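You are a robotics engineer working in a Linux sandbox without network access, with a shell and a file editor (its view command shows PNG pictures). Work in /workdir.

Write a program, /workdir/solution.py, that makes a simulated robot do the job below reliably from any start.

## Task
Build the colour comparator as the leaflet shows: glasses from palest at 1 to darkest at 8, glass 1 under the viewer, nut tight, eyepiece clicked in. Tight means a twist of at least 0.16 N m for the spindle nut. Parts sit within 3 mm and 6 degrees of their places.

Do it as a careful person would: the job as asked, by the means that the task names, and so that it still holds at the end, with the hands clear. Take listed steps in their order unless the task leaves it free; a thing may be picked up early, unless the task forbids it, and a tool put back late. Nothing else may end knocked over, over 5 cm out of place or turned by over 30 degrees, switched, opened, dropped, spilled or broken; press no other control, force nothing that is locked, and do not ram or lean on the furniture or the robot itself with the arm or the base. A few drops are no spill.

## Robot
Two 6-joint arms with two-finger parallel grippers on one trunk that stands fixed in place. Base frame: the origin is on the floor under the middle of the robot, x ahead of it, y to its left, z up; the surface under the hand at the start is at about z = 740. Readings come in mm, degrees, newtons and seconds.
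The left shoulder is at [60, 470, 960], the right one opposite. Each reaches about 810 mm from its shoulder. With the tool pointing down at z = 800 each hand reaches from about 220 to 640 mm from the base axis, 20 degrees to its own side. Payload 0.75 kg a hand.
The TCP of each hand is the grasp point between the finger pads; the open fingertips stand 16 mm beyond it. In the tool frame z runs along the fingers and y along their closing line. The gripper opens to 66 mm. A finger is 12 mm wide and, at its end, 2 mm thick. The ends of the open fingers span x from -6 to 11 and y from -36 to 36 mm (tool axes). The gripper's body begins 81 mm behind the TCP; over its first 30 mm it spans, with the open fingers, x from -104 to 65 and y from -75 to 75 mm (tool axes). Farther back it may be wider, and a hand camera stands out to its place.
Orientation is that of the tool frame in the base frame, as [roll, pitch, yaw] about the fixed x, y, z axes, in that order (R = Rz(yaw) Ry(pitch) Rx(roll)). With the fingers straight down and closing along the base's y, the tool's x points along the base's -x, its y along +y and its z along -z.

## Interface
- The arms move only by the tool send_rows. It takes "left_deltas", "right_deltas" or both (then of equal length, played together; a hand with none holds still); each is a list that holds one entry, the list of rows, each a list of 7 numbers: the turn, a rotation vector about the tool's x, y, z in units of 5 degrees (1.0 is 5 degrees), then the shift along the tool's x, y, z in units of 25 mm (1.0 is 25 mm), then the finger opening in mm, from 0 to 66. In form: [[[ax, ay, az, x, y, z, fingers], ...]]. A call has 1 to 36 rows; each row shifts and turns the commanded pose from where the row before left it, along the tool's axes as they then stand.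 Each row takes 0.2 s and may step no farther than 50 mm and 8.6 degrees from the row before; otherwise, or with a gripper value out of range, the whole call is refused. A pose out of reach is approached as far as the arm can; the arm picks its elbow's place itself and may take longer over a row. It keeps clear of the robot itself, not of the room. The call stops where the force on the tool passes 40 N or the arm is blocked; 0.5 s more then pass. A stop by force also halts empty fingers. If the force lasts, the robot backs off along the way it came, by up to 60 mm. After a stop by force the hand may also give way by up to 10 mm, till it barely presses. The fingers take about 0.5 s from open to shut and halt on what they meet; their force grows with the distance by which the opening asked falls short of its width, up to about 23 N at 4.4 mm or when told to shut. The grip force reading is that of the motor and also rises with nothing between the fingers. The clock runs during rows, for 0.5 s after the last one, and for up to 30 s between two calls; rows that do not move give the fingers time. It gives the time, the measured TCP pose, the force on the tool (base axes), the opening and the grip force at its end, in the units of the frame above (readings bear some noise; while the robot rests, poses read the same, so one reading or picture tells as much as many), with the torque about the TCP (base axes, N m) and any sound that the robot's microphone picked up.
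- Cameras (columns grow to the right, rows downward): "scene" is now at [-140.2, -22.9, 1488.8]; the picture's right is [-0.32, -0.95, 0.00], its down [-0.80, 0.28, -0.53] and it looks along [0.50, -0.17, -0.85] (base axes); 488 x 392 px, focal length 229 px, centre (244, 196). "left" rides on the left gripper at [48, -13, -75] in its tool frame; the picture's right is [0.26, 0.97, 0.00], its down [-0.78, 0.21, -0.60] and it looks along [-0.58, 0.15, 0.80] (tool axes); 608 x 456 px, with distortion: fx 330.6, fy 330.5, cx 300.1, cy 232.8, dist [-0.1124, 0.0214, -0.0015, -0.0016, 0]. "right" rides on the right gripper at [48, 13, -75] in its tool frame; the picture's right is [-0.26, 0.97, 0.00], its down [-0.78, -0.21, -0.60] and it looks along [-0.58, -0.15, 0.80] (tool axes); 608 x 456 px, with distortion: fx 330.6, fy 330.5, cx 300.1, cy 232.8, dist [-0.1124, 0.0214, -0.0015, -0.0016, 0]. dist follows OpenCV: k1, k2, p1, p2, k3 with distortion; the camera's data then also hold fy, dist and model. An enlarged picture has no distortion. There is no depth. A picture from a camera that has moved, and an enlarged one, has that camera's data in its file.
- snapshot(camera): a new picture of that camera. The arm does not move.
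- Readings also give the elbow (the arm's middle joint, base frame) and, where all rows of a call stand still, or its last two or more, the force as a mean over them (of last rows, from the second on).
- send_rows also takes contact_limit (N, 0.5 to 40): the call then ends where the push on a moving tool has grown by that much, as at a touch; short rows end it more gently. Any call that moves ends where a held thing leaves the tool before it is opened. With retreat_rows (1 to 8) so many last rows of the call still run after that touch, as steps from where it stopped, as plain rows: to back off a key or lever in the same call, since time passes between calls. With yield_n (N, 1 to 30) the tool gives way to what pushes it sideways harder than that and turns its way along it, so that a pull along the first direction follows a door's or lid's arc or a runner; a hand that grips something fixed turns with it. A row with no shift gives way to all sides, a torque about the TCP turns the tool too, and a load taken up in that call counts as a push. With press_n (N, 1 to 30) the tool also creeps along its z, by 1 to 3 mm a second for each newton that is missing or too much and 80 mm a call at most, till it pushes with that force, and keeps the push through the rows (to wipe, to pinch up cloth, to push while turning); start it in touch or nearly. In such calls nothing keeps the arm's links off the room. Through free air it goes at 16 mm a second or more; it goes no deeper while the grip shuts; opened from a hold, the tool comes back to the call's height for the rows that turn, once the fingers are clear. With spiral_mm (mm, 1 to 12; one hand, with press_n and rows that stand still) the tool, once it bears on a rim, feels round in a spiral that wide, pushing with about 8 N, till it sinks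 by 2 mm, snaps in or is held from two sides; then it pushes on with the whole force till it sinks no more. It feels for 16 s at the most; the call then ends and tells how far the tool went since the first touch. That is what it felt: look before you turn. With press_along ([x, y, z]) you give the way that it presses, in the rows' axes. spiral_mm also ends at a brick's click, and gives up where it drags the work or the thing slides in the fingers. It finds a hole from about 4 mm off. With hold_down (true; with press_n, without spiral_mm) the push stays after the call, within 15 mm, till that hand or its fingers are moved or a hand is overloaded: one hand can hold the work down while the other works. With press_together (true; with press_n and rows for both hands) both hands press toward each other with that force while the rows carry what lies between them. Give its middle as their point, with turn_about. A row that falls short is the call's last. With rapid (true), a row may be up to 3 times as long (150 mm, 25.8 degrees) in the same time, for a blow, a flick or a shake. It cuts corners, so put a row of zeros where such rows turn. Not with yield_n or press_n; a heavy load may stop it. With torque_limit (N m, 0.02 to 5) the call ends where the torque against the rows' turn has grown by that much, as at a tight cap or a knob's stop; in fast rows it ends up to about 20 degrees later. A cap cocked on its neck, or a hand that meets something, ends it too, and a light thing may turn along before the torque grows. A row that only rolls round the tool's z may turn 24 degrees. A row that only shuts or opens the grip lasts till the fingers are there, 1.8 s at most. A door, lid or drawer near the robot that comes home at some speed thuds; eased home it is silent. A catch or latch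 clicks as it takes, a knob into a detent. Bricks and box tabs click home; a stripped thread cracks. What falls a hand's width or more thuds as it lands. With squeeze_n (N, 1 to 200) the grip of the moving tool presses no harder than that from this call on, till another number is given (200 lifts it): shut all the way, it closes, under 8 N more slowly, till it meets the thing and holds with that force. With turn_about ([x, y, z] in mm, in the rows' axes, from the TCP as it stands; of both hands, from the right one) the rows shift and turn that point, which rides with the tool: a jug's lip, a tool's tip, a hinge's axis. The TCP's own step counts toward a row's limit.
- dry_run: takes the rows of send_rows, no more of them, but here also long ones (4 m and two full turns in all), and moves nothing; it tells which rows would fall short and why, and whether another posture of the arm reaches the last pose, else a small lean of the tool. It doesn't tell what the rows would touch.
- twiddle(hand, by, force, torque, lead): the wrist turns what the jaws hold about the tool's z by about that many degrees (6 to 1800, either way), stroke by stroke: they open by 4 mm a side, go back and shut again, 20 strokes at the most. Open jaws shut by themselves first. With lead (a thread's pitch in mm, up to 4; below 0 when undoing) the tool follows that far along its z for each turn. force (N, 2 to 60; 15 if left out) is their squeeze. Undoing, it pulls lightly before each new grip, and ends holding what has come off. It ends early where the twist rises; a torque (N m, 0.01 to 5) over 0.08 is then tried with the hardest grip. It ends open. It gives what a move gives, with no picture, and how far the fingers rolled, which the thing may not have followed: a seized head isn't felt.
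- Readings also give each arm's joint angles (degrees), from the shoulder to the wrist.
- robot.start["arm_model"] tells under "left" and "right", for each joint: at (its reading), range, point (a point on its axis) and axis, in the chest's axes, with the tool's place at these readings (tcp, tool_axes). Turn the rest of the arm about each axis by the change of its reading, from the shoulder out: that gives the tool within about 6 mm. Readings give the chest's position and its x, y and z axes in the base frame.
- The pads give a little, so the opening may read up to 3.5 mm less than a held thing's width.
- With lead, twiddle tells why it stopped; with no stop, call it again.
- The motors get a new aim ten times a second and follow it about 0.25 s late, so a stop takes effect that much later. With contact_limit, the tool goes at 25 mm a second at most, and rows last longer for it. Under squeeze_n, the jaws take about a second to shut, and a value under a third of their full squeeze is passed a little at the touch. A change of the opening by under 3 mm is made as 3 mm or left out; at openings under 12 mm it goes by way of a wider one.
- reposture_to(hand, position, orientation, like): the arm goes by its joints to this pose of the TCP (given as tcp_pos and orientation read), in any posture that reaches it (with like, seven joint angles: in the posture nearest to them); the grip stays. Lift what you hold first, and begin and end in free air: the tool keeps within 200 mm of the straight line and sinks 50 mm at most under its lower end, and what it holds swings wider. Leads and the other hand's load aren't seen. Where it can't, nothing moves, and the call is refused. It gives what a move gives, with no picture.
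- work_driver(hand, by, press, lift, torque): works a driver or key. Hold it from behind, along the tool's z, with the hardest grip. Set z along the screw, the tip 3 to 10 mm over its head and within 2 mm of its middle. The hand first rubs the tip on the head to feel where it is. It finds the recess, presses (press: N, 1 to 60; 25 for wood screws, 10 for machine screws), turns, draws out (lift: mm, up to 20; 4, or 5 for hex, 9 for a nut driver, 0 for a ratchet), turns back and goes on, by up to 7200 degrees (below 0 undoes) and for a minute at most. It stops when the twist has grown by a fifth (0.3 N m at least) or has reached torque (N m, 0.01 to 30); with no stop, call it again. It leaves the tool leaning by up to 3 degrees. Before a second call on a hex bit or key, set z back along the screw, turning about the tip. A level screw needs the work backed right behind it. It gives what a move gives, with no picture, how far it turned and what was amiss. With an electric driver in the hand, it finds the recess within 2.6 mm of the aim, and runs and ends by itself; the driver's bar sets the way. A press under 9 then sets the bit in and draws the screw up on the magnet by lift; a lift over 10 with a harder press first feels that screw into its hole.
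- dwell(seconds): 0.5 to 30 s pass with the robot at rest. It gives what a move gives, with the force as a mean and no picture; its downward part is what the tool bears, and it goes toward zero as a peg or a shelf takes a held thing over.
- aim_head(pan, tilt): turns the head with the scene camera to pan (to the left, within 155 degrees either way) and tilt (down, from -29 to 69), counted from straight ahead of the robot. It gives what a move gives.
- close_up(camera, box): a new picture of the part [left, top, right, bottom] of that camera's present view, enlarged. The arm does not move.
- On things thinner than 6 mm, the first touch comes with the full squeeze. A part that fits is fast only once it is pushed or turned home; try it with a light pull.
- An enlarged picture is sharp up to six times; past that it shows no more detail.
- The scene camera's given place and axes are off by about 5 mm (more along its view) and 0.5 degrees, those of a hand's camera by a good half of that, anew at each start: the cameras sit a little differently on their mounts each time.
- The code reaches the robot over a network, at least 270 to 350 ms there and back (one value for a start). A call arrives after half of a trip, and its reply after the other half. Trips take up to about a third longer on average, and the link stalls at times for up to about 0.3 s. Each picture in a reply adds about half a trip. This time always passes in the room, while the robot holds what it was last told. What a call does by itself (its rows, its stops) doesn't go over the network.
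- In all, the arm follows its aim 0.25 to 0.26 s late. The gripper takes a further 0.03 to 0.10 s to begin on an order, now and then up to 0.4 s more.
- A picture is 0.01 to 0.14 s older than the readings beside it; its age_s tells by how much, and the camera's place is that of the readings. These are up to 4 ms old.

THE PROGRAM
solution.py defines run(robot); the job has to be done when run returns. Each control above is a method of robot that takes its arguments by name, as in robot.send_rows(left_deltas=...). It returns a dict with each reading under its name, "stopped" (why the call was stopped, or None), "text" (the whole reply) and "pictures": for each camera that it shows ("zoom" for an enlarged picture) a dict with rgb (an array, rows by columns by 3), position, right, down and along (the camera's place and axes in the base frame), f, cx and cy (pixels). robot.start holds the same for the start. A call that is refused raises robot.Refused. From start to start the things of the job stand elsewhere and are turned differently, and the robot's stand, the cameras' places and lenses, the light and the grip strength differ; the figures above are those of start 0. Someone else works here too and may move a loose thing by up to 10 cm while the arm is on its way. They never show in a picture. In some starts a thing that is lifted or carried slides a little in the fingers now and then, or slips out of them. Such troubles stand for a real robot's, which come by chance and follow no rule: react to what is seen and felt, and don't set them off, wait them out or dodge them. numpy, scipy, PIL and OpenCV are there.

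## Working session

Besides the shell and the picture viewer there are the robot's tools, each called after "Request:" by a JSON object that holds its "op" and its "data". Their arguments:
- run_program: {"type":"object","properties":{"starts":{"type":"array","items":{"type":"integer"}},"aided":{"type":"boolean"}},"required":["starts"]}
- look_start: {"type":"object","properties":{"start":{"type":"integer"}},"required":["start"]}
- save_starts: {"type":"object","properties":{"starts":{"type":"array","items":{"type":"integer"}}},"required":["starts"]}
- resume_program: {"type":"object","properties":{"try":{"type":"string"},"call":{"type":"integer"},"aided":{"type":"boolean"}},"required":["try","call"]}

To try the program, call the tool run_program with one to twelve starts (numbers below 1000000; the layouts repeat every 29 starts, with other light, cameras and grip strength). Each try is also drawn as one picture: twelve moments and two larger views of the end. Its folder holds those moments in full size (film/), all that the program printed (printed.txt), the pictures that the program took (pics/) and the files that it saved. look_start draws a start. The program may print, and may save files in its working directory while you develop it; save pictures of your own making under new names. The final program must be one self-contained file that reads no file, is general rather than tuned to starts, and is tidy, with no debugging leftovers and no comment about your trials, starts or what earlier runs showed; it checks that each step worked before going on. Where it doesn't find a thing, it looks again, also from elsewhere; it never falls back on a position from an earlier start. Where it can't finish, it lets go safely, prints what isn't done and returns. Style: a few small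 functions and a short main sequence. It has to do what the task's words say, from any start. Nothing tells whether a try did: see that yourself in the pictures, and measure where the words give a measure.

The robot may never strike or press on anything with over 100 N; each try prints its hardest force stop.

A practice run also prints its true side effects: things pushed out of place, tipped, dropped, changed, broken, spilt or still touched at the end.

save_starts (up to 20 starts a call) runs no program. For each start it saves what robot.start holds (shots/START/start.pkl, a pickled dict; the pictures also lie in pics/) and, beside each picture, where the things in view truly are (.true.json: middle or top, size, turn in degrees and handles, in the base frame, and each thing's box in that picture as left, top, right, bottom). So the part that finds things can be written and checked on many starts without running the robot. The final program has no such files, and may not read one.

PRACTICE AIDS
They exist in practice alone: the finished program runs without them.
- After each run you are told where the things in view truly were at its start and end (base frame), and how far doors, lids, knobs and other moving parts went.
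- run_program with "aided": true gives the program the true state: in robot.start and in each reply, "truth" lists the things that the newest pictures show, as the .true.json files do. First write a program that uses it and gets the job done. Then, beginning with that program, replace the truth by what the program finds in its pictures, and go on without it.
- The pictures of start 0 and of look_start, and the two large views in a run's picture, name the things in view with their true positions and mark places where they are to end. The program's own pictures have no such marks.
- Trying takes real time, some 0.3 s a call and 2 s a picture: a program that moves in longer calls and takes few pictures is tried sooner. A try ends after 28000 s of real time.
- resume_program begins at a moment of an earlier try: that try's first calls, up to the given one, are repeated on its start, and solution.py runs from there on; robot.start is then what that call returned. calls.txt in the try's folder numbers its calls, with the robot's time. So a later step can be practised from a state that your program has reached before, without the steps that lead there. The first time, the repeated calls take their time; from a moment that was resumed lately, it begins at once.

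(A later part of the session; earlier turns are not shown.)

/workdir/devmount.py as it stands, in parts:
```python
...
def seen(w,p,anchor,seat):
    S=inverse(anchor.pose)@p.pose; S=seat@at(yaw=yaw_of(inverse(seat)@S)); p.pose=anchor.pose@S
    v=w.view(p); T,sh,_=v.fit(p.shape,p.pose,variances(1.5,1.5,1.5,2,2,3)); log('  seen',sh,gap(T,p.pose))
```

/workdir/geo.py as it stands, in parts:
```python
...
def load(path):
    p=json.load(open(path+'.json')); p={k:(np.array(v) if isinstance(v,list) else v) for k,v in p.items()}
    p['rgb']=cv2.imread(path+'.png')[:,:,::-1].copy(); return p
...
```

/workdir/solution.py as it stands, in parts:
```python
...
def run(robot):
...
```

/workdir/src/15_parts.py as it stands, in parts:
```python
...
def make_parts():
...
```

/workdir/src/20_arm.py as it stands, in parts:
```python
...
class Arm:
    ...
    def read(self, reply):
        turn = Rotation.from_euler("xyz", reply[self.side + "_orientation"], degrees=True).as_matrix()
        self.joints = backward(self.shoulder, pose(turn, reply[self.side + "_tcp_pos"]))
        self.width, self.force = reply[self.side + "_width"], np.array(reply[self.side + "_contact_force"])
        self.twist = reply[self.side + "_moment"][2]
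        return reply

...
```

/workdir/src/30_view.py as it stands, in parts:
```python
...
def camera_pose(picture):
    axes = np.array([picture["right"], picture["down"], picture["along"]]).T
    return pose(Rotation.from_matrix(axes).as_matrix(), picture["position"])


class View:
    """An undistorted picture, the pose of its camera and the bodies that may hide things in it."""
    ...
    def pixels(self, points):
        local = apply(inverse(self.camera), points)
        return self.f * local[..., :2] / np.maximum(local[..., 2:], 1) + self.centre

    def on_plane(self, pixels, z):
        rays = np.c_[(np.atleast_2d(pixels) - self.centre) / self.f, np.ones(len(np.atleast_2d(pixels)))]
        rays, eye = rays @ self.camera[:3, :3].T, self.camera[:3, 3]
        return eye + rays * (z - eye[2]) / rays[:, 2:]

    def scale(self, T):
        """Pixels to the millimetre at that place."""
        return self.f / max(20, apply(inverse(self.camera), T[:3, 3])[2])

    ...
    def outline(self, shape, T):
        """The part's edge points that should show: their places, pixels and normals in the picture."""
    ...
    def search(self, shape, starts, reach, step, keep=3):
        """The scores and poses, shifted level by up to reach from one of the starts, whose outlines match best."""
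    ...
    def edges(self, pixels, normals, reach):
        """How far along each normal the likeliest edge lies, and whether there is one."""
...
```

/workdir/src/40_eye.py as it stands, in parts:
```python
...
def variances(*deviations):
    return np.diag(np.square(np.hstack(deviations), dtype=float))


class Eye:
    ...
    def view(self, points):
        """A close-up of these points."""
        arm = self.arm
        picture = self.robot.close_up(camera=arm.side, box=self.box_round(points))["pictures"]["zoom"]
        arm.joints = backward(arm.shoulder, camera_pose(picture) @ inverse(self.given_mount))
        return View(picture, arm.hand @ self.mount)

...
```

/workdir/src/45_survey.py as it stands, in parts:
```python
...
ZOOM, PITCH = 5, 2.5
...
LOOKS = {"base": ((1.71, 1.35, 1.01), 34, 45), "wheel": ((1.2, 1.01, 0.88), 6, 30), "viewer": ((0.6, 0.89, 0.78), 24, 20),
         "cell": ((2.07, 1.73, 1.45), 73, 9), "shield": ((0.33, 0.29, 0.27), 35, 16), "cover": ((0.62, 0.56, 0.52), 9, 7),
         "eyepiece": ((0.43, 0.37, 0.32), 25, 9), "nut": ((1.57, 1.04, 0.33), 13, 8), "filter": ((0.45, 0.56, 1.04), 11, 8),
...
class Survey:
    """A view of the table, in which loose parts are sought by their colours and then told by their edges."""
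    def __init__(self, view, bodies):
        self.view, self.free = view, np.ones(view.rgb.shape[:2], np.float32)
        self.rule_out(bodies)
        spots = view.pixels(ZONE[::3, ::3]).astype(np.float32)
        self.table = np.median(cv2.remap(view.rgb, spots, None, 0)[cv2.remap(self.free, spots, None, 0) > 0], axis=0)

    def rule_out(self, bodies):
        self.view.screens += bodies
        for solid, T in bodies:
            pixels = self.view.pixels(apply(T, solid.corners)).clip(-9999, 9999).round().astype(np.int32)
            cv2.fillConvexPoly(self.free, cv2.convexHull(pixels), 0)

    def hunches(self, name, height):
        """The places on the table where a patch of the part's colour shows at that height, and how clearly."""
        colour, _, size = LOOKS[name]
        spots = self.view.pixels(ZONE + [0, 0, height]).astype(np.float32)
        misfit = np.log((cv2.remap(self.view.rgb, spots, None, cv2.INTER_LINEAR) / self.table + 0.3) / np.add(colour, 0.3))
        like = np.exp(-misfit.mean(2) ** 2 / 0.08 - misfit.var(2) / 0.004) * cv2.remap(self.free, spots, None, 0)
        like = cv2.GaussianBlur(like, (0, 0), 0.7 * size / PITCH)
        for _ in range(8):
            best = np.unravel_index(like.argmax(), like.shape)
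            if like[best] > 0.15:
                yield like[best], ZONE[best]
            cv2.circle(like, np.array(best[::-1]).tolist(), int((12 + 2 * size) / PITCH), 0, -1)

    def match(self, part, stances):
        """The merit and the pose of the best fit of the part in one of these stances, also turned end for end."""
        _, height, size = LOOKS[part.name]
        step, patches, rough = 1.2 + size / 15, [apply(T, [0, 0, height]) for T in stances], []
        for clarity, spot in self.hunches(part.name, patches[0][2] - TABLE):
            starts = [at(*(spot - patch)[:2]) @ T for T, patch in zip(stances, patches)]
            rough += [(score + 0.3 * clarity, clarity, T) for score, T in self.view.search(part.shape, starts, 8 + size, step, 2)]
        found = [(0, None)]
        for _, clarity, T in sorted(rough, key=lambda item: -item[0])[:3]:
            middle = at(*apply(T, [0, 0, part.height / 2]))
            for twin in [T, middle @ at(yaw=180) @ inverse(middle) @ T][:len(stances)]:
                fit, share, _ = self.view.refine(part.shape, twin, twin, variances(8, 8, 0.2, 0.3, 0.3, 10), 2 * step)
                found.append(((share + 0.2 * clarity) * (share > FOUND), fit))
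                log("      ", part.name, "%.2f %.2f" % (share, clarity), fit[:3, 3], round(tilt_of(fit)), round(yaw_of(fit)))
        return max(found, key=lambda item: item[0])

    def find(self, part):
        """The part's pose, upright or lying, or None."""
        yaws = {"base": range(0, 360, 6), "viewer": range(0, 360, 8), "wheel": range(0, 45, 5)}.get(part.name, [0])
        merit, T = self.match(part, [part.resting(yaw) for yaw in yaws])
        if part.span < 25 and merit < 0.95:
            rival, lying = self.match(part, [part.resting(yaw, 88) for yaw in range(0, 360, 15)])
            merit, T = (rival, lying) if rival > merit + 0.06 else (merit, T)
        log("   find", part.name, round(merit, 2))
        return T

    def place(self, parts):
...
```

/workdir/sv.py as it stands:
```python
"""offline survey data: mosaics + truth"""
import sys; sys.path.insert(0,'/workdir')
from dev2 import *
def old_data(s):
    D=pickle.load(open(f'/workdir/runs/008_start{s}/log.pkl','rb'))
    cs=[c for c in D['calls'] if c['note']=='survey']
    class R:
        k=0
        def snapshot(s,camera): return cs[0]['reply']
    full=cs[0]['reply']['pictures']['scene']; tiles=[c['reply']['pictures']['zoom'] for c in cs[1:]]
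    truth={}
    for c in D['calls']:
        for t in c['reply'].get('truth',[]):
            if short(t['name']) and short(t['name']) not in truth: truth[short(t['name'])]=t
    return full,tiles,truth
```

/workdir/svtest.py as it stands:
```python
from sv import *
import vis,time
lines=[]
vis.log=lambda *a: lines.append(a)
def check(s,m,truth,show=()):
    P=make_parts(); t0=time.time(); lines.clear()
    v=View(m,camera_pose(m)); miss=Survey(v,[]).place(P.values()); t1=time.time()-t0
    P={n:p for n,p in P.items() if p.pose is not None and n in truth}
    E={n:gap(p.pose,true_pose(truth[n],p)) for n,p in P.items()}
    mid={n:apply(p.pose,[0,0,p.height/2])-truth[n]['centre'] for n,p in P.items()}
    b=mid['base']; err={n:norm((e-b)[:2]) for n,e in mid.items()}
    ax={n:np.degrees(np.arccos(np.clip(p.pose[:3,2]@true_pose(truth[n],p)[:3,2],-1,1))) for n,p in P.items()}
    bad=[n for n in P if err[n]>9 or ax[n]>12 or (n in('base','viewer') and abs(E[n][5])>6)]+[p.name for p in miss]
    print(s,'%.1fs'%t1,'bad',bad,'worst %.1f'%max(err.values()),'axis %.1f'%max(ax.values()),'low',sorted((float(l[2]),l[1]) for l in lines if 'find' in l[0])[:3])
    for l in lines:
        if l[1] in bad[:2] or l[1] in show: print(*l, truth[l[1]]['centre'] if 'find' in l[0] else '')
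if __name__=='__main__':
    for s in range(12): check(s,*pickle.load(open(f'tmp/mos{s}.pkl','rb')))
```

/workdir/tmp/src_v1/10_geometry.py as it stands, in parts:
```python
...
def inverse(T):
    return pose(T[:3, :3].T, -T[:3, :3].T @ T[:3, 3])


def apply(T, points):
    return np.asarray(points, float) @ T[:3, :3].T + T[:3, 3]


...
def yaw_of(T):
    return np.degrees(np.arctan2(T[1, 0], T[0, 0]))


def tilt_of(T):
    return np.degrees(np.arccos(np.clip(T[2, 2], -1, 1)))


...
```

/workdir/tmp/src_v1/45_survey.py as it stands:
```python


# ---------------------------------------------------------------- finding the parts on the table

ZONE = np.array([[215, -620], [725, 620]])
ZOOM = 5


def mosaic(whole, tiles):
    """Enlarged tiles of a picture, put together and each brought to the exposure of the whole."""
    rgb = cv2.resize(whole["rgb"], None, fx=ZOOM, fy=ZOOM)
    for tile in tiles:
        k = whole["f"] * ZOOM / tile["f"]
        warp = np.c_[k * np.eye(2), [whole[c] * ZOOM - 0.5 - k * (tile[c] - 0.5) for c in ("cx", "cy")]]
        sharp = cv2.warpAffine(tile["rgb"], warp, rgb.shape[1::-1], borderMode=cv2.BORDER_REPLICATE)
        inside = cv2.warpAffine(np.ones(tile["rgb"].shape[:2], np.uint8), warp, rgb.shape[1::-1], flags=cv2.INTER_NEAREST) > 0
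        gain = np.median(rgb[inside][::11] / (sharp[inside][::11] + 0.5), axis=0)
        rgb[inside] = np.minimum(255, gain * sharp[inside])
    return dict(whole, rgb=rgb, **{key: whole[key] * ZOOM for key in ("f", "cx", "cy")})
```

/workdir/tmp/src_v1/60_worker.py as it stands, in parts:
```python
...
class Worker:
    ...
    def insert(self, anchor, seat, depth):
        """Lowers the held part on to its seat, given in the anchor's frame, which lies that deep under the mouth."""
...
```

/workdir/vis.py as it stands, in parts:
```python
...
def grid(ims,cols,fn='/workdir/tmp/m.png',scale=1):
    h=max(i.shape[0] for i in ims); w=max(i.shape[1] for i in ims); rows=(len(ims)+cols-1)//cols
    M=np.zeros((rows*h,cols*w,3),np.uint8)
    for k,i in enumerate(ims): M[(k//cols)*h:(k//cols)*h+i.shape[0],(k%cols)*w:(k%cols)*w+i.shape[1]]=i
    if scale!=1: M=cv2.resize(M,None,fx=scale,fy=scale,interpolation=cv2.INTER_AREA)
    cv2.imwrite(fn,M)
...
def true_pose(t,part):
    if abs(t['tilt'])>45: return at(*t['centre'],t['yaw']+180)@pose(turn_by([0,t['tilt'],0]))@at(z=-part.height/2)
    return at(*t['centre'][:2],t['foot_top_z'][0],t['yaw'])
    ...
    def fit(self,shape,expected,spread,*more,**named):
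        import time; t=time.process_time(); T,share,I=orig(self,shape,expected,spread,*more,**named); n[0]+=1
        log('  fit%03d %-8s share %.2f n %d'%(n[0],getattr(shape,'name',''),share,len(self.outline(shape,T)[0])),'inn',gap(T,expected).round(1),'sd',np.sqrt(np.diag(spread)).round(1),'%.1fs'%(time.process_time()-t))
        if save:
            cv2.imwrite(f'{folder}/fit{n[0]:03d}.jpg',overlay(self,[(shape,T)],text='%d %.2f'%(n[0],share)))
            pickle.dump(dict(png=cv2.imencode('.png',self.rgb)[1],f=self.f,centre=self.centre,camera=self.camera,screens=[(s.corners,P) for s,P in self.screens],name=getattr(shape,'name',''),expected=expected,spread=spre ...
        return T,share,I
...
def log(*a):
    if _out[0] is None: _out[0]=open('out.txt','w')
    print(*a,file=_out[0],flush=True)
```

```bash
cd /workdir && python - <<'E'
s=open('src/45_survey.py').read()
s=s.replace('''        self.table = np.median(cv2.remap(view.rgb, spots, None, 0)[cv2.remap(self.free, spots, None, 0) > 0], axis=0)
''','''        self.table = np.median(cv2.remap(view.rgb, spots, None, 0)[cv2.remap(self.free, spots, None, 0) > 0], axis=0)
        self.free[self.off_table()] = 0

    def off_table(self):
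        """The wide stretches of other colours than the table's that reach to the picture's border."""
        small = cv2.resize(self.view.rgb, None, fx=0.25, fy=0.25, interpolation=cv2.INTER_AREA)
        foreign = (np.log((small + 10.0) / (self.table + 10)).std(2) > 0.075).astype(np.uint8)
        side = self.view.scale(at(*self.view.on_plane(self.view.size / 2, TABLE)[0])) * 100 / 4
        kernel = np.ones((int(side) | 1,) * 2, np.uint8)
        _, labels = cv2.connectedComponents(cv2.erode(cv2.morphologyEx(foreign, cv2.MORPH_CLOSE, np.ones((3, 3))), kernel))
        outer = np.isin(labels, np.r_[labels[[0, -1]].ravel(), labels[:, [0, -1]].ravel()]) & (labels > 0)
        return cv2.resize(cv2.dilate(outer.astype(np.uint8), kernel), self.view.size.tolist()) > 0
''')
s=s.replace('''        like = cv2.GaussianBlur(like, (0, 0), 0.7 * size / PITCH)
''','''        like = cv2.GaussianBlur(like, (0, 0), 0.7 * size / PITCH) - 0.6 * cv2.blur(like, (int(8 * size / PITCH),) * 2)
''')
s=s.replace('"cell": ((2.07, 1.73, 1.45), 73, 9)','"cell": ((1.45, 0.82, 0.45), 33, 11)')
open('src/45_survey.py','w').write(s)
E
cat > tmp/a.py <<'E'
from sv import *
ims=[]
for s in (0,2,3,5,7,9):
    m,truth=pickle.load(open(f'tmp/mos{s}.pkl','rb')); v=View(m,camera_pose(m)); S=Survey(v,[])
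    im=(v.rgb[:,:,::-1]*(0.45+0.55*S.free[...,None])).astype(np.uint8); ims.append(im[560:1420,200:2240])
    P=make_parts(); 
    for n,z in (('cell',33),('cover',9),('shield',35)):
        T=v.fit(P[n].shape,true_pose(truth[n],P[n]),variances(6,6,.3,.2,.2,1)); u=v.pixels(apply(T[0],[0,0,z])).astype(int)
        print(s,n,round(T[1],2),np.median(v.rgb[u[1]-6:u[1]+7,u[0]-6:u[0]+7].reshape(-1,3),axis=0)/S.table,end=' | ')
    print()
grid(ims,2,scale=.45)
E
python - < tmp/a.py; python svtest.py | head -70
```

```text
0 cell 0.6 [0.98 0.6  0.39] | 0 cover 0.87 [0.82 0.75 0.7 ] | 0 shield 0.75 [0.29 0.27 0.27] | 
2 cell 0.69 [1.11 0.63 0.38] | 2 cover 0.89 [0.78 0.72 0.67] | 2 shield 0.54 [0.3  0.26 0.27] | 
3 cell 0.71 [1.11 0.65 0.38] | 3 cover 0.91 [0.83 0.79 0.72] | 3 shield 0.85 [0.31 0.28 0.27] | 
5 cell 0.54 [1.01 0.6  0.39] | 5 cover 0.94 [0.81 0.74 0.7 ] | 5 shield 0.81 [0.33 0.28 0.26] | 
7 cell 0.55 [1.06 0.64 0.36] | 7 cover 0.88 [0.82 0.75 0.7 ] | 7 shield 0.67 [0.32 0.28 0.27] | 
9 cell 0.52 [1.03 0.6  0.35] | 9 cover 0.89 [0.77 0.69 0.65] | 9 shield 0.71 [0.32 0.3  0.29] | 
0 6.1s bad ['cell', 'cover', 'eyepiece'] worst 5.2 axis 1.0 low [(0.0, 'cell'), (0.0, 'cover'), (0.0, 'eyepiece')]
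   find cell 0 [319.0, -115.0, 777.0]
       cover 0.17 0.56 [ 272.26 -558.52  738.9 ] 0 0 
       cover 0.15 0.56 [ 272.35 -556.53  738.9 ] 0 0 
       cover 0.23 0.56 [ 251.06 -606.54  738.9 ] 0 0 
   find cover 0 [515.0, -495.0, 748.0]
1 5.6s bad ['cell'] worst 3.6 axis 1.2 low [(0.0, 'cell'), (0.88, 'base'), (0.92, 'shield')]
   find cell 0 [286.0, 38.0, 777.0]
2 6.5s bad ['shield', 'eyepiece'] worst 12.0 axis 88.0 low [(0.74, 'base'), (0.74, 'viewer'), (0.76, 'cell')]
       shield 0.51 0.68 [ 432.1  -285.09  739.99] 0 0 
       shield 0.48 0.68 [ 428.42 -282.84  740.  ] 0 0 
       shield 0.23 0.53 [ 537.47 -636.1   740.  ] 0 0 
       shield 0.65 0.68 [ 407.49 -273.65  760.49] 88 -26 
       shield 0.41 0.68 [ 473.26 -306.66  760.48] 88 153 
       shield 0.37 0.68 [ 473.38 -306.59  760.48] 88 153 
       shield 0.71 0.68 [ 407.16 -274.68  760.48] 88 -25 
       shield 0.30 0.58 [230.19 395.04 760.49] 88 132 
       shield 0.28 0.58 [180.36 442.57 760.49] 88 -45 
   find shield 0.85 [436.0, -283.0, 775.0]
       eyepiece 0.45 0.59 [376.29 198.64 739.4 ] 0 0 
       eyepiece 0.30 0.59 [376.83 193.2  739.4 ] 0 0 
       eyepiece 0.29 0.66 [ 539.39 -627.05  739.4 ] 0 0 
       eyepiece 0.68 0.55 [ 291.28 -504.11  753.84] 88 48 
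       eyepiece 0.56 0.55 [ 320.11 -474.11  753.84] 88 -135 
       eyepiece 0.60 0.55 [ 286.18 -499.29  753.85] 88 46 
       eyepiece 0.65 0.55 [ 316.33 -470.63  753.85] 88 -137 
       eyepiece 0.46 0.46 [ 230.45 -525.74  753.85] 88 -90 
       eyepiece 0.44 0.46 [ 230.37 -567.72  753.85] 88 90 
   find eyepiece 0.79 [307.0, -491.0, 754.0]
3 4.9s bad [] worst 4.8 axis 1.7 low [(0.76, 'cell'), (0.91, 'base'), (0.96, 'nut')]
4 6.2s bad ['eyepiece'] worst 5.8 axis 88.0 low [(0.66, 'eyepiece'), (0.8, 'cell'), (0.85, 'viewer')]
       eyepiece 0.28 0.62 [393.61 307.57 739.4 ] 0 0 
       eyepiece 0.36 0.62 [394.87 308.23 739.4 ] 0 0 
       eyepiece 0.40 0.65 [ 215.82 -513.07  739.4 ] 0 0 
       eyepiece 0.40 0.53 [ 371.55 -221.32  753.84] 88 -26 
       eyepiece 0.50 0.53 [ 409.96 -241.88  753.85] 88 151 
       eyepiece 0.55 0.53 [ 409.92 -241.77  753.85] 88 151 
       eyepiece 0.51 0.53 [ 378.35 -224.17  753.85] 88 -30 
       eyepiece 0.25 0.63 [433.68 346.44 753.84] 88 -131 
       eyepiece 0.29 0.63 [404.11 313.9  753.84] 88 43 
   find eyepiece 0.66 [391.0, -242.0, 760.0]
5 5.7s bad ['cell'] worst 5.4 axis 1.4 low [(0.0, 'cell'), (0.84, 'viewer'), (0.85, 'base')]
   find cell 0 [381.0, -282.0, 777.0]
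6 6.1s bad [] worst 2.8 axis 1.0 low [(0.76, 'shield'), (0.79, 'cell'), (0.96, 'base')]
7 6.3s bad ['cell'] worst 4.4 axis 0.9 low [(0.0, 'cell'), (0.8, 'shield'), (0.88, 'eyepiece')]
       cell 0.36 0.15 [ 407.62 -311.87  756.29] 88 -29 
       cell 0.51 0.15 [ 471.76 -349.74  756.29] 88 149 
       cell 0.37 0.15 [ 412.46 -314.8   756.28] 88 -30 
       cell 0.46 0.15 [ 476.6  -352.1   756.29] 88 150 
   find cell 0 [430.0, -316.0, 777.0]
8 6.3s bad [] worst 2.5 axis 1.0 low [(0.82, 'cell'), (0.9, 'nut'), (0.93, 'yellow')]
9 5.8s bad [] worst 6.0 axis 1.0 low [(0.56, 'cell'), (0.82, 'shield'), (0.87, 'base')]
10 6.0s bad [] worst 2.5 axis 1.0 low [(0.7, 'cell'), (0.88, 'shield'), (0.91, 'cover')]
11 6.2s bad [] worst 7.3 axis 1.2 low [(0.79, 'cell'), (0.82, 'shield'), (0.85, 'base')]
```

View /workdir/tmp/m.png

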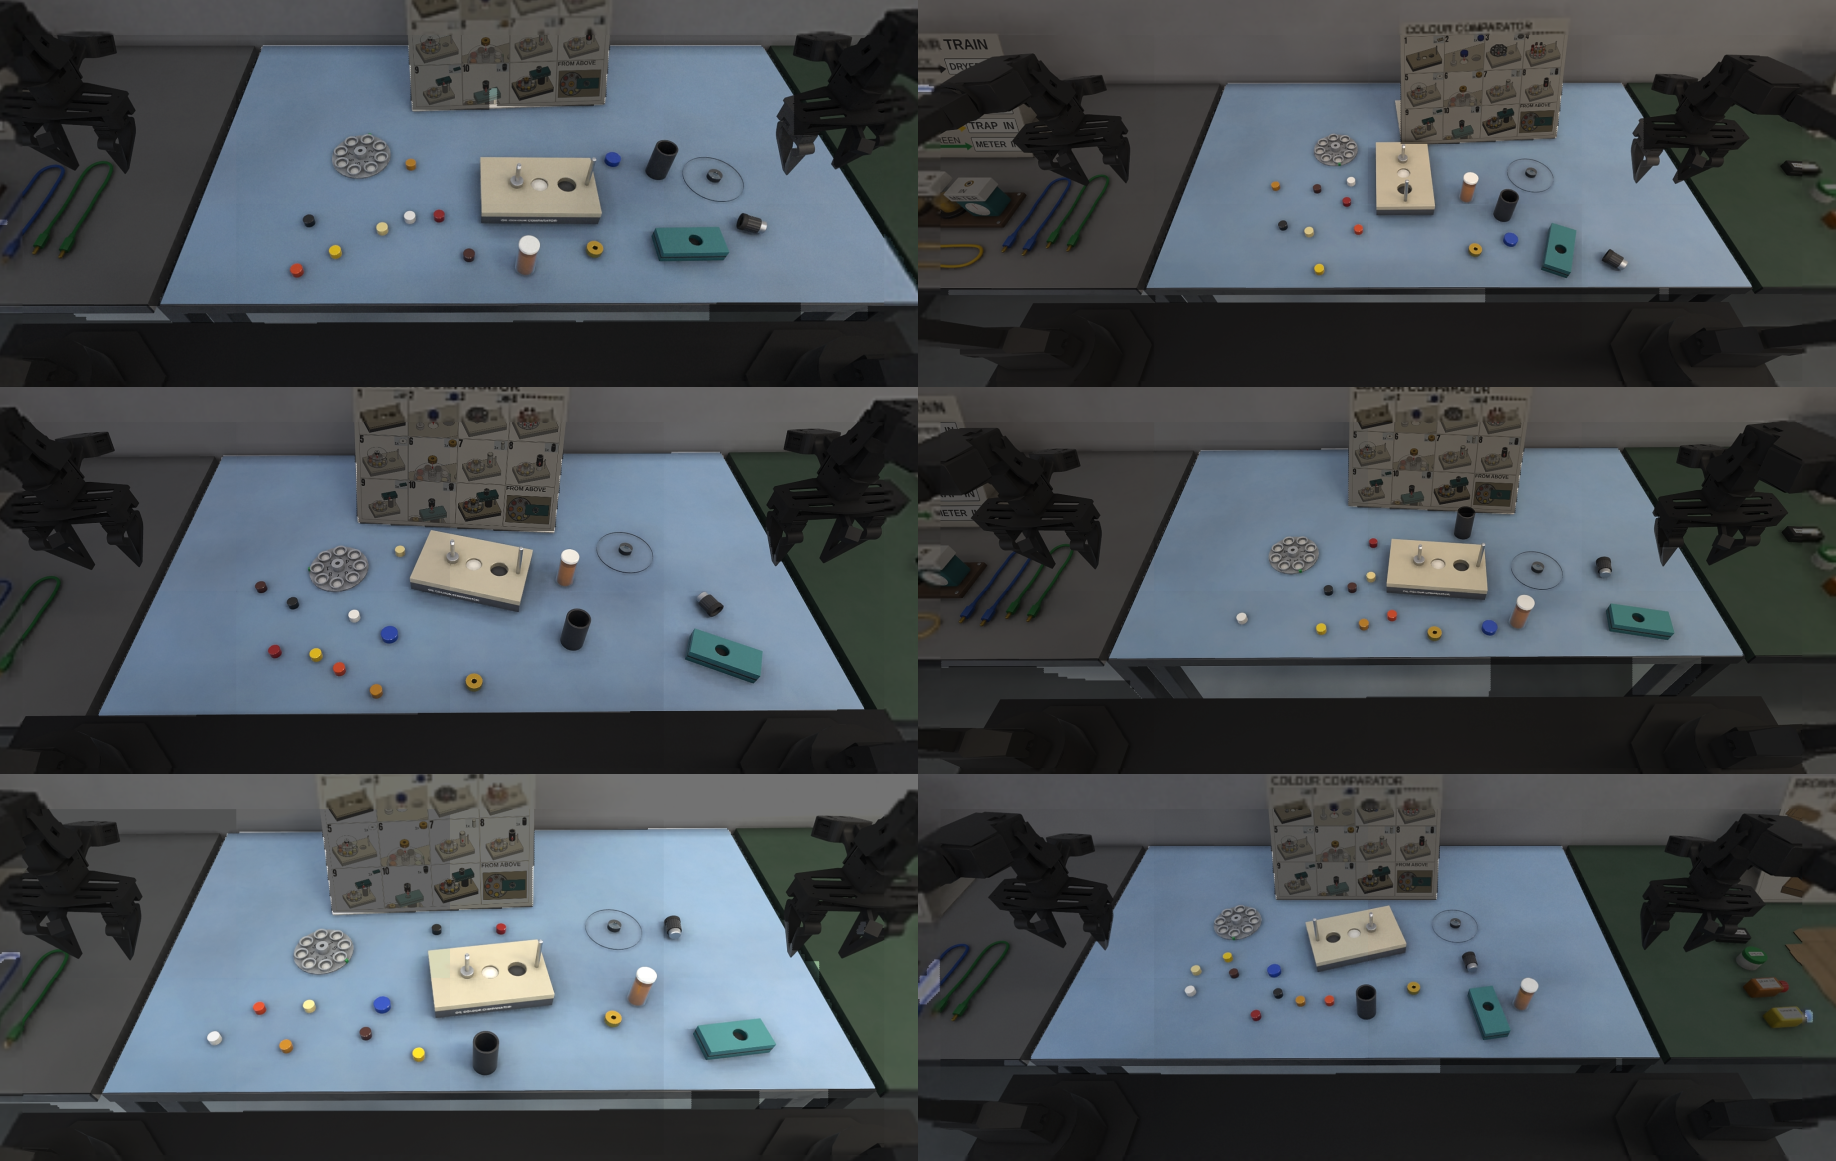

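```bash
cd /workdir && cat > tmp/a.py <<'E'
from sv import *
P=make_parts(); ims=[]
for s,n in ((2,'shield'),(2,'eyepiece'),(4,'eyepiece'),(0,'eyepiece'),(9,'cell'),(2,'viewer')):
    p=P[n]; m,truth=pickle.load(open(f'tmp/mos{s}.pkl','rb')); v=View(m,camera_pose(m)); t=truth[n]
    T,sh,_=v.fit(p.shape,true_pose(t,p),variances(6,6,.3,.3,.3,3)); print(s,n,sh,v.search(p.shape,[T],0,1.0,1)[0][0],tilt_of(T))
    im=cv2.resize(np.clip(v.rgb[:,:,::-1]*1.5,0,255).astype(np.uint8),None,fx=3,fy=3,interpolation=cv2.INTER_CUBIC)
    _,px,nr=v.outline(p.shape,T); off,ok=v.edges(px,nr,1.5); ok&=abs(off)<.83
    for u,o in zip(px,ok): cv2.circle(im,tuple((3*u+1).round().astype(int)),1,(0,255,0) if o else (0,0,255),-1)
    u=v.pixels(apply(T,[0,0,p.height/2])).astype(int); ims.append(im[3*u[1]-180:3*u[1]+180,3*u[0]-150:3*u[0]+150])
grid(ims,6)
E
python - < tmp/a.py
```

```text
2 shield 0.588957055214724 0.9182646633567336 0.16459400209001396
2 eyepiece 0.6644295302013423 0.530590834040861 87.00821653904595
4 eyepiece 0.8818897637795275 0.7902574775402283 0.06712270242728498
0 eyepiece 0.896551724137931 0.6438002697507916 87.0669785075241
9 cell 0.5271739130434783 0.7324186902255619 0.0824798921405562
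2 viewer 0.5903614457831325 0.7914903173029805 0.1630429146254673
```

View /workdir/tmp/m.png

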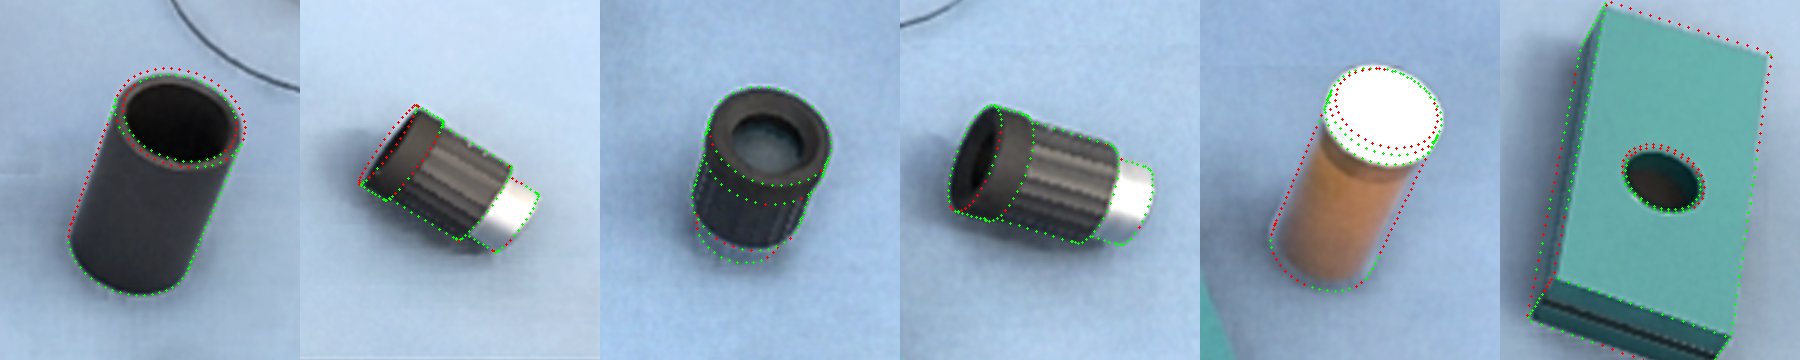

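```bash
cd /workdir && python - <<'E'
s=open('src/45_survey.py').read()
a=s.index('    def off_table'); b=s.index('    def rule_out')
s=s[:a]+'''    def off_table(self):
        """What lies round the table, and the wide things that reach over it from the picture's border."""
        small = cv2.resize(self.view.rgb, None, fx=0.25, fy=0.25, interpolation=cv2.INTER_AREA)
        foreign = (np.log((small + 10.0) / (self.table + 10)).std(2) > 0.075).astype(np.uint8)
        foreign = cv2.morphologyEx(foreign, cv2.MORPH_CLOSE, np.ones((3, 3)))
        kernel = np.ones((int(25 * self.view.scale(at(*self.view.on_plane(self.view.size / 2, TABLE)[0]))) | 1,) * 2)
        labels = cv2.connectedComponents(cv2.erode(foreign, kernel))[1]
        outer = np.isin(labels, np.r_[labels[[0, -1]].ravel(), labels[:, [0, -1]].ravel()]) & (labels > 0)
        top = max(cv2.findContours(1 - foreign, cv2.RETR_EXTERNAL, cv2.CHAIN_APPROX_SIMPLE)[0], key=cv2.contourArea)
        outer = cv2.dilate(outer.astype(np.uint8), kernel) | cv2.fillConvexPoly(np.ones_like(foreign), cv2.convexHull(top), 0)
        return cv2.resize(outer, self.view.size.tolist()) > 0

'''+s[b:]
s=s.replace('"cell": ((1.45, 0.82, 0.45), 33, 11)','"cell": ((1.08, 0.63, 0.38), 30, 11)').replace('"cover": ((0.62, 0.56, 0.52), 9, 7)','"cover": ((0.72, 0.66, 0.61), 10, 8)')
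s=s.replace('''                found.append(((share + 0.2 * clarity) * (share > FOUND), fit))
                log("      ", part.name, "%.2f %.2f" % (share, clarity), fit[:3, 3], round(tilt_of(fit)), round(yaw_of(fit)))
''','''                sharpness = sum(score for score, _ in self.view.search(part.shape, [fit], 0, 1, 1))
                found.append(((share + sharpness + 0.5 * clarity) / 2.5, fit))
                log("      ", part.name, "%.2f %.2f %.2f" % (share, sharpness, clarity), fit[:3, 3], round(tilt_of(fit)), round(yaw_of(fit)))
''')
s=s.replace('merit < 0.95','merit < 0.72').replace('rival > merit + 0.06','rival > merit + 0.03').replace('''        log("   find", part.name, round(merit, 2))
        return T
''','''        log("   find", part.name, round(merit, 2))
        return T if merit > FOUND else None
''')
open('src/45_survey.py','w').write(s)
s=open('svtest.py').read()
s=s.replace("v=View(m,camera_pose(m)); miss","v=View(m,camera_pose(m)); B=Survey(v,[]).find(P['base']); seen,sh,_=v.fit(P['base'].shape,B,variances(10,10,10,.4,.4,1)); v=View(m,true_pose(truth['base'],P['base'])@inverse(seen)@v.camera); print(lines[-1][2],round(sh,2),seen[2,3].round(),end=' '); t0=time.time(); lines.clear(); miss")
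open('svtest.py','w').write(s)
E
python svtest.py | head -70
```

```text
0.67 0.75 746.0 0 5.3s bad ['cover'] worst 3.5 axis 1.4 low [(0.22, 'cover'), (0.61, 'cell'), (0.69, 'eyepiece')]
       cover 0.20 0.03 0.66 [230.66 312.9  738.9 ] 0 0 
       cover 0.19 0.03 0.66 [232.18 315.91 738.9 ] 0 0 
       cover 0.17 -0.02 0.65 [209.51 -43.46 738.9 ] 0 0 
   find cover 0.22 [515.0, -495.0, 748.0]
0.74 0.8 744.0 1 4.4s bad [] worst 1.3 axis 1.2 low [(0.68, 'cell'), (0.68, 'eyepiece'), (0.77, 'base')]
0.65 0.88 727.0 2 4.8s bad [] worst 5.7 axis 3.0 low [(0.62, 'eyepiece'), (0.73, 'cell'), (0.76, 'cover')]
0.77 0.74 743.0 3 4.5s bad [] worst 3.0 axis 1.4 low [(0.73, 'cell'), (0.75, 'base'), (0.76, 'eyepiece')]
0.78 0.82 740.0 4 3.4s bad [] worst 3.0 axis 0.2 low [(0.74, 'cell'), (0.78, 'base'), (0.78, 'eyepiece')]
0.73 0.81 748.0 5 4.7s bad ['cover'] worst 2.1 axis 1.4 low [(0.23, 'cover'), (0.66, 'cell'), (0.74, 'eyepiece')]
       cover 0.15 0.09 0.67 [268.43 346.33 738.9 ] 0 0 
       cover 0.16 0.06 0.72 [277.8  583.35 738.9 ] 0 0 
       cover 0.14 0.08 0.70 [276.45 520.25 738.9 ] 0 0 
   find cover 0.23 [523.0, -356.0, 748.0]
0.78 0.79 741.0 6 5.0s bad ['cover'] worst 1.8 axis 1.0 low [(0.21, 'cover'), (0.74, 'eyepiece'), (0.74, 'shield')]
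       cover 0.16 -0.02 0.64 [208.99 -26.67 738.9 ] 0 0 
       cover 0.19 -0.02 0.69 [ 208.49 -296.47  738.9 ] 0 0 
       cover 0.14 -0.02 0.69 [ 209.99 -289.57  738.91] 0 0 
   find cover 0.21 [606.0, -290.0, 748.0]
0.77 0.82 738.0 7 5.1s bad [] worst 5.7 axis 0.9 low [(0.65, 'cell'), (0.71, 'eyepiece'), (0.76, 'nut')]
0.75 0.88 737.0 8 4.9s bad [] worst 3.2 axis 1.3 low [(0.73, 'eyepiece'), (0.75, 'nut'), (0.75, 'yellow')]
0.73 0.81 746.0 9 5.4s bad ['cover'] worst 2.8 axis 1.1 low [(0.17, 'cover'), (0.64, 'cell'), (0.73, 'eyepiece')]
       cover 0.11 -0.04 0.64 [210.17  46.5  738.91] 0 0 
       cover 0.11 -0.03 0.64 [209.35  50.81 738.9 ] 0 0 
       cover 0.15 -0.04 0.64 [216.87 258.86 738.9 ] 0 0 
   find cover 0.17 [612.0, -195.0, 748.0]
0.78 0.8 743.0 10 4.9s bad ['cover'] worst 2.6 axis 1.1 low [(0.27, 'cover'), (0.65, 'eyepiece'), (0.71, 'cell')]
       cover 0.21 0.08 0.73 [272.7  563.09 738.9 ] 0 0 
       cover 0.15 0.09 0.68 [265.35 380.8  738.9 ] 0 0 
       cover 0.24 0.08 0.73 [273.61 564.67 738.9 ] 0 0 
   find cover 0.27 [564.0, -280.0, 748.0]
0.72 0.79 732.0 11 4.4s bad [] worst 4.9 axis 1.4 low [(0.69, 'eyepiece'), (0.73, 'cell'), (0.75, 'cover')]
```

```bash
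cd /workdir && python - <<'E'
s=open('src/45_survey.py').read()
s=s.replace('''        small = cv2.resize(self.view.rgb, None, fx=0.25, fy=0.25, interpolation=cv2.INTER_AREA)
        foreign = (np.log((small + 10.0) / (self.table + 10)).std(2) > 0.075).astype(np.uint8)
''','''        tint = np.log((cv2.resize(self.view.rgb, None, fx=0.25, fy=0.25, interpolation=cv2.INTER_AREA) + 10.0) / (self.table + 10))
        foreign = ((tint.std(2) > 0.075) | (tint.mean(2) < -0.35)).astype(np.uint8)
''')
s=s.replace("for _ in range(8):\n            best","for _ in range(12):\n            best")
open('src/45_survey.py','w').write(s)
E
python svtest.py | head -40; python - <<'E' 2>&1 | head -30
import sys; sys.path.insert(0,'/workdir')
import svtest,pickle,cProfile,pstats
d=pickle.load(open('/workdir/tmp/mos3.pkl','rb'))
cProfile.run('svtest.check(3,*d)','/workdir/tmp/prof'); pstats.Stats('/workdir/tmp/prof').sort_stats('tottime').print_stats(10)
E
```

```text
0.67 0.75 746.0 0 4.5s bad [] worst 3.5 axis 1.4 low [(0.61, 'cell'), (0.69, 'eyepiece'), (0.73, 'base')]
0.74 0.8 744.0 1 4.3s bad [] worst 1.3 axis 1.2 low [(0.68, 'cell'), (0.68, 'eyepiece'), (0.77, 'base')]
0.65 0.88 727.0 2 4.2s bad [] worst 5.7 axis 3.0 low [(0.62, 'eyepiece'), (0.73, 'cell'), (0.76, 'cover')]
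0.77 0.74 743.0 3 4.2s bad [] worst 3.0 axis 1.4 low [(0.73, 'cell'), (0.75, 'base'), (0.76, 'eyepiece')]
0.78 0.82 740.0 4 3.9s bad [] worst 3.0 axis 0.2 low [(0.74, 'cell'), (0.78, 'base'), (0.78, 'eyepiece')]
0.73 0.81 748.0 5 3.8s bad [] worst 2.1 axis 1.4 low [(0.66, 'cell'), (0.74, 'eyepiece'), (0.77, 'cover')]
0.78 0.79 741.0 6 3.6s bad [] worst 1.8 axis 1.0 low [(0.74, 'eyepiece'), (0.74, 'shield'), (0.77, 'cell')]
0.77 0.82 738.0 7 3.8s bad [] worst 5.7 axis 0.9 low [(0.65, 'cell'), (0.71, 'eyepiece'), (0.76, 'nut')]
0.75 0.88 737.0 8 3.5s bad [] worst 3.2 axis 1.3 low [(0.73, 'eyepiece'), (0.75, 'nut'), (0.75, 'yellow')]
0.73 0.81 746.0 9 3.7s bad [] worst 2.8 axis 1.1 low [(0.64, 'cell'), (0.73, 'cover'), (0.73, 'eyepiece')]
0.78 0.8 743.0 10 4.0s bad [] worst 2.6 axis 1.1 low [(0.65, 'eyepiece'), (0.71, 'cell'), (0.75, 'yellow')]
0.72 0.79 732.0 11 3.7s bad [] worst 4.9 axis 1.4 low [(0.69, 'eyepiece'), (0.73, 'cell'), (0.75, 'cover')]
0.77 0.74 743.0 3 3.7s bad [] worst 3.0 axis 1.4 low [(0.73, 'cell'), (0.75, 'base'), (0.76, 'eyepiece')]
Fri Dec 25 16:50:58 2026    /workdir/tmp/prof

         982363 function calls (982361 primitive calls) in 5.703 seconds

   Ordered by: internal time
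   List reduced from 301 to 10 due to restriction <10>

   ncalls  tottime  percall  cumtime  percall filename:lineno(function)
    59719    1.167    0.000    1.167    0.000 {method 'reduce' of 'numpy.ufunc' objects}
     6043    0.747    0.000    1.213    0.000 /workdir/src/30_view.py:23(pixels)
    15089    0.656    0.000    1.093    0.000 /workdir/src/10_geometry.py:74(hides)
      119    0.546    0.005    3.984    0.033 /workdir/src/30_view.py:64(search)
    30736    0.505    0.000    0.510    0.000 /workdir/src/10_geometry.py:18(apply)
     2151    0.384    0.000    0.384    0.000 {remap}
       39    0.128    0.003    0.128    0.003 {GaussianBlur}
     1293    0.082    0.000    0.855    0.001 /workdir/src/10_geometry.py:126(outline)
      119    0.081    0.001    0.919    0.008 /workdir/src/30_view.py:55(field)
     1293    0.073    0.000    0.811    0.001 /workdir/src/30_view.py:36(shows)
```

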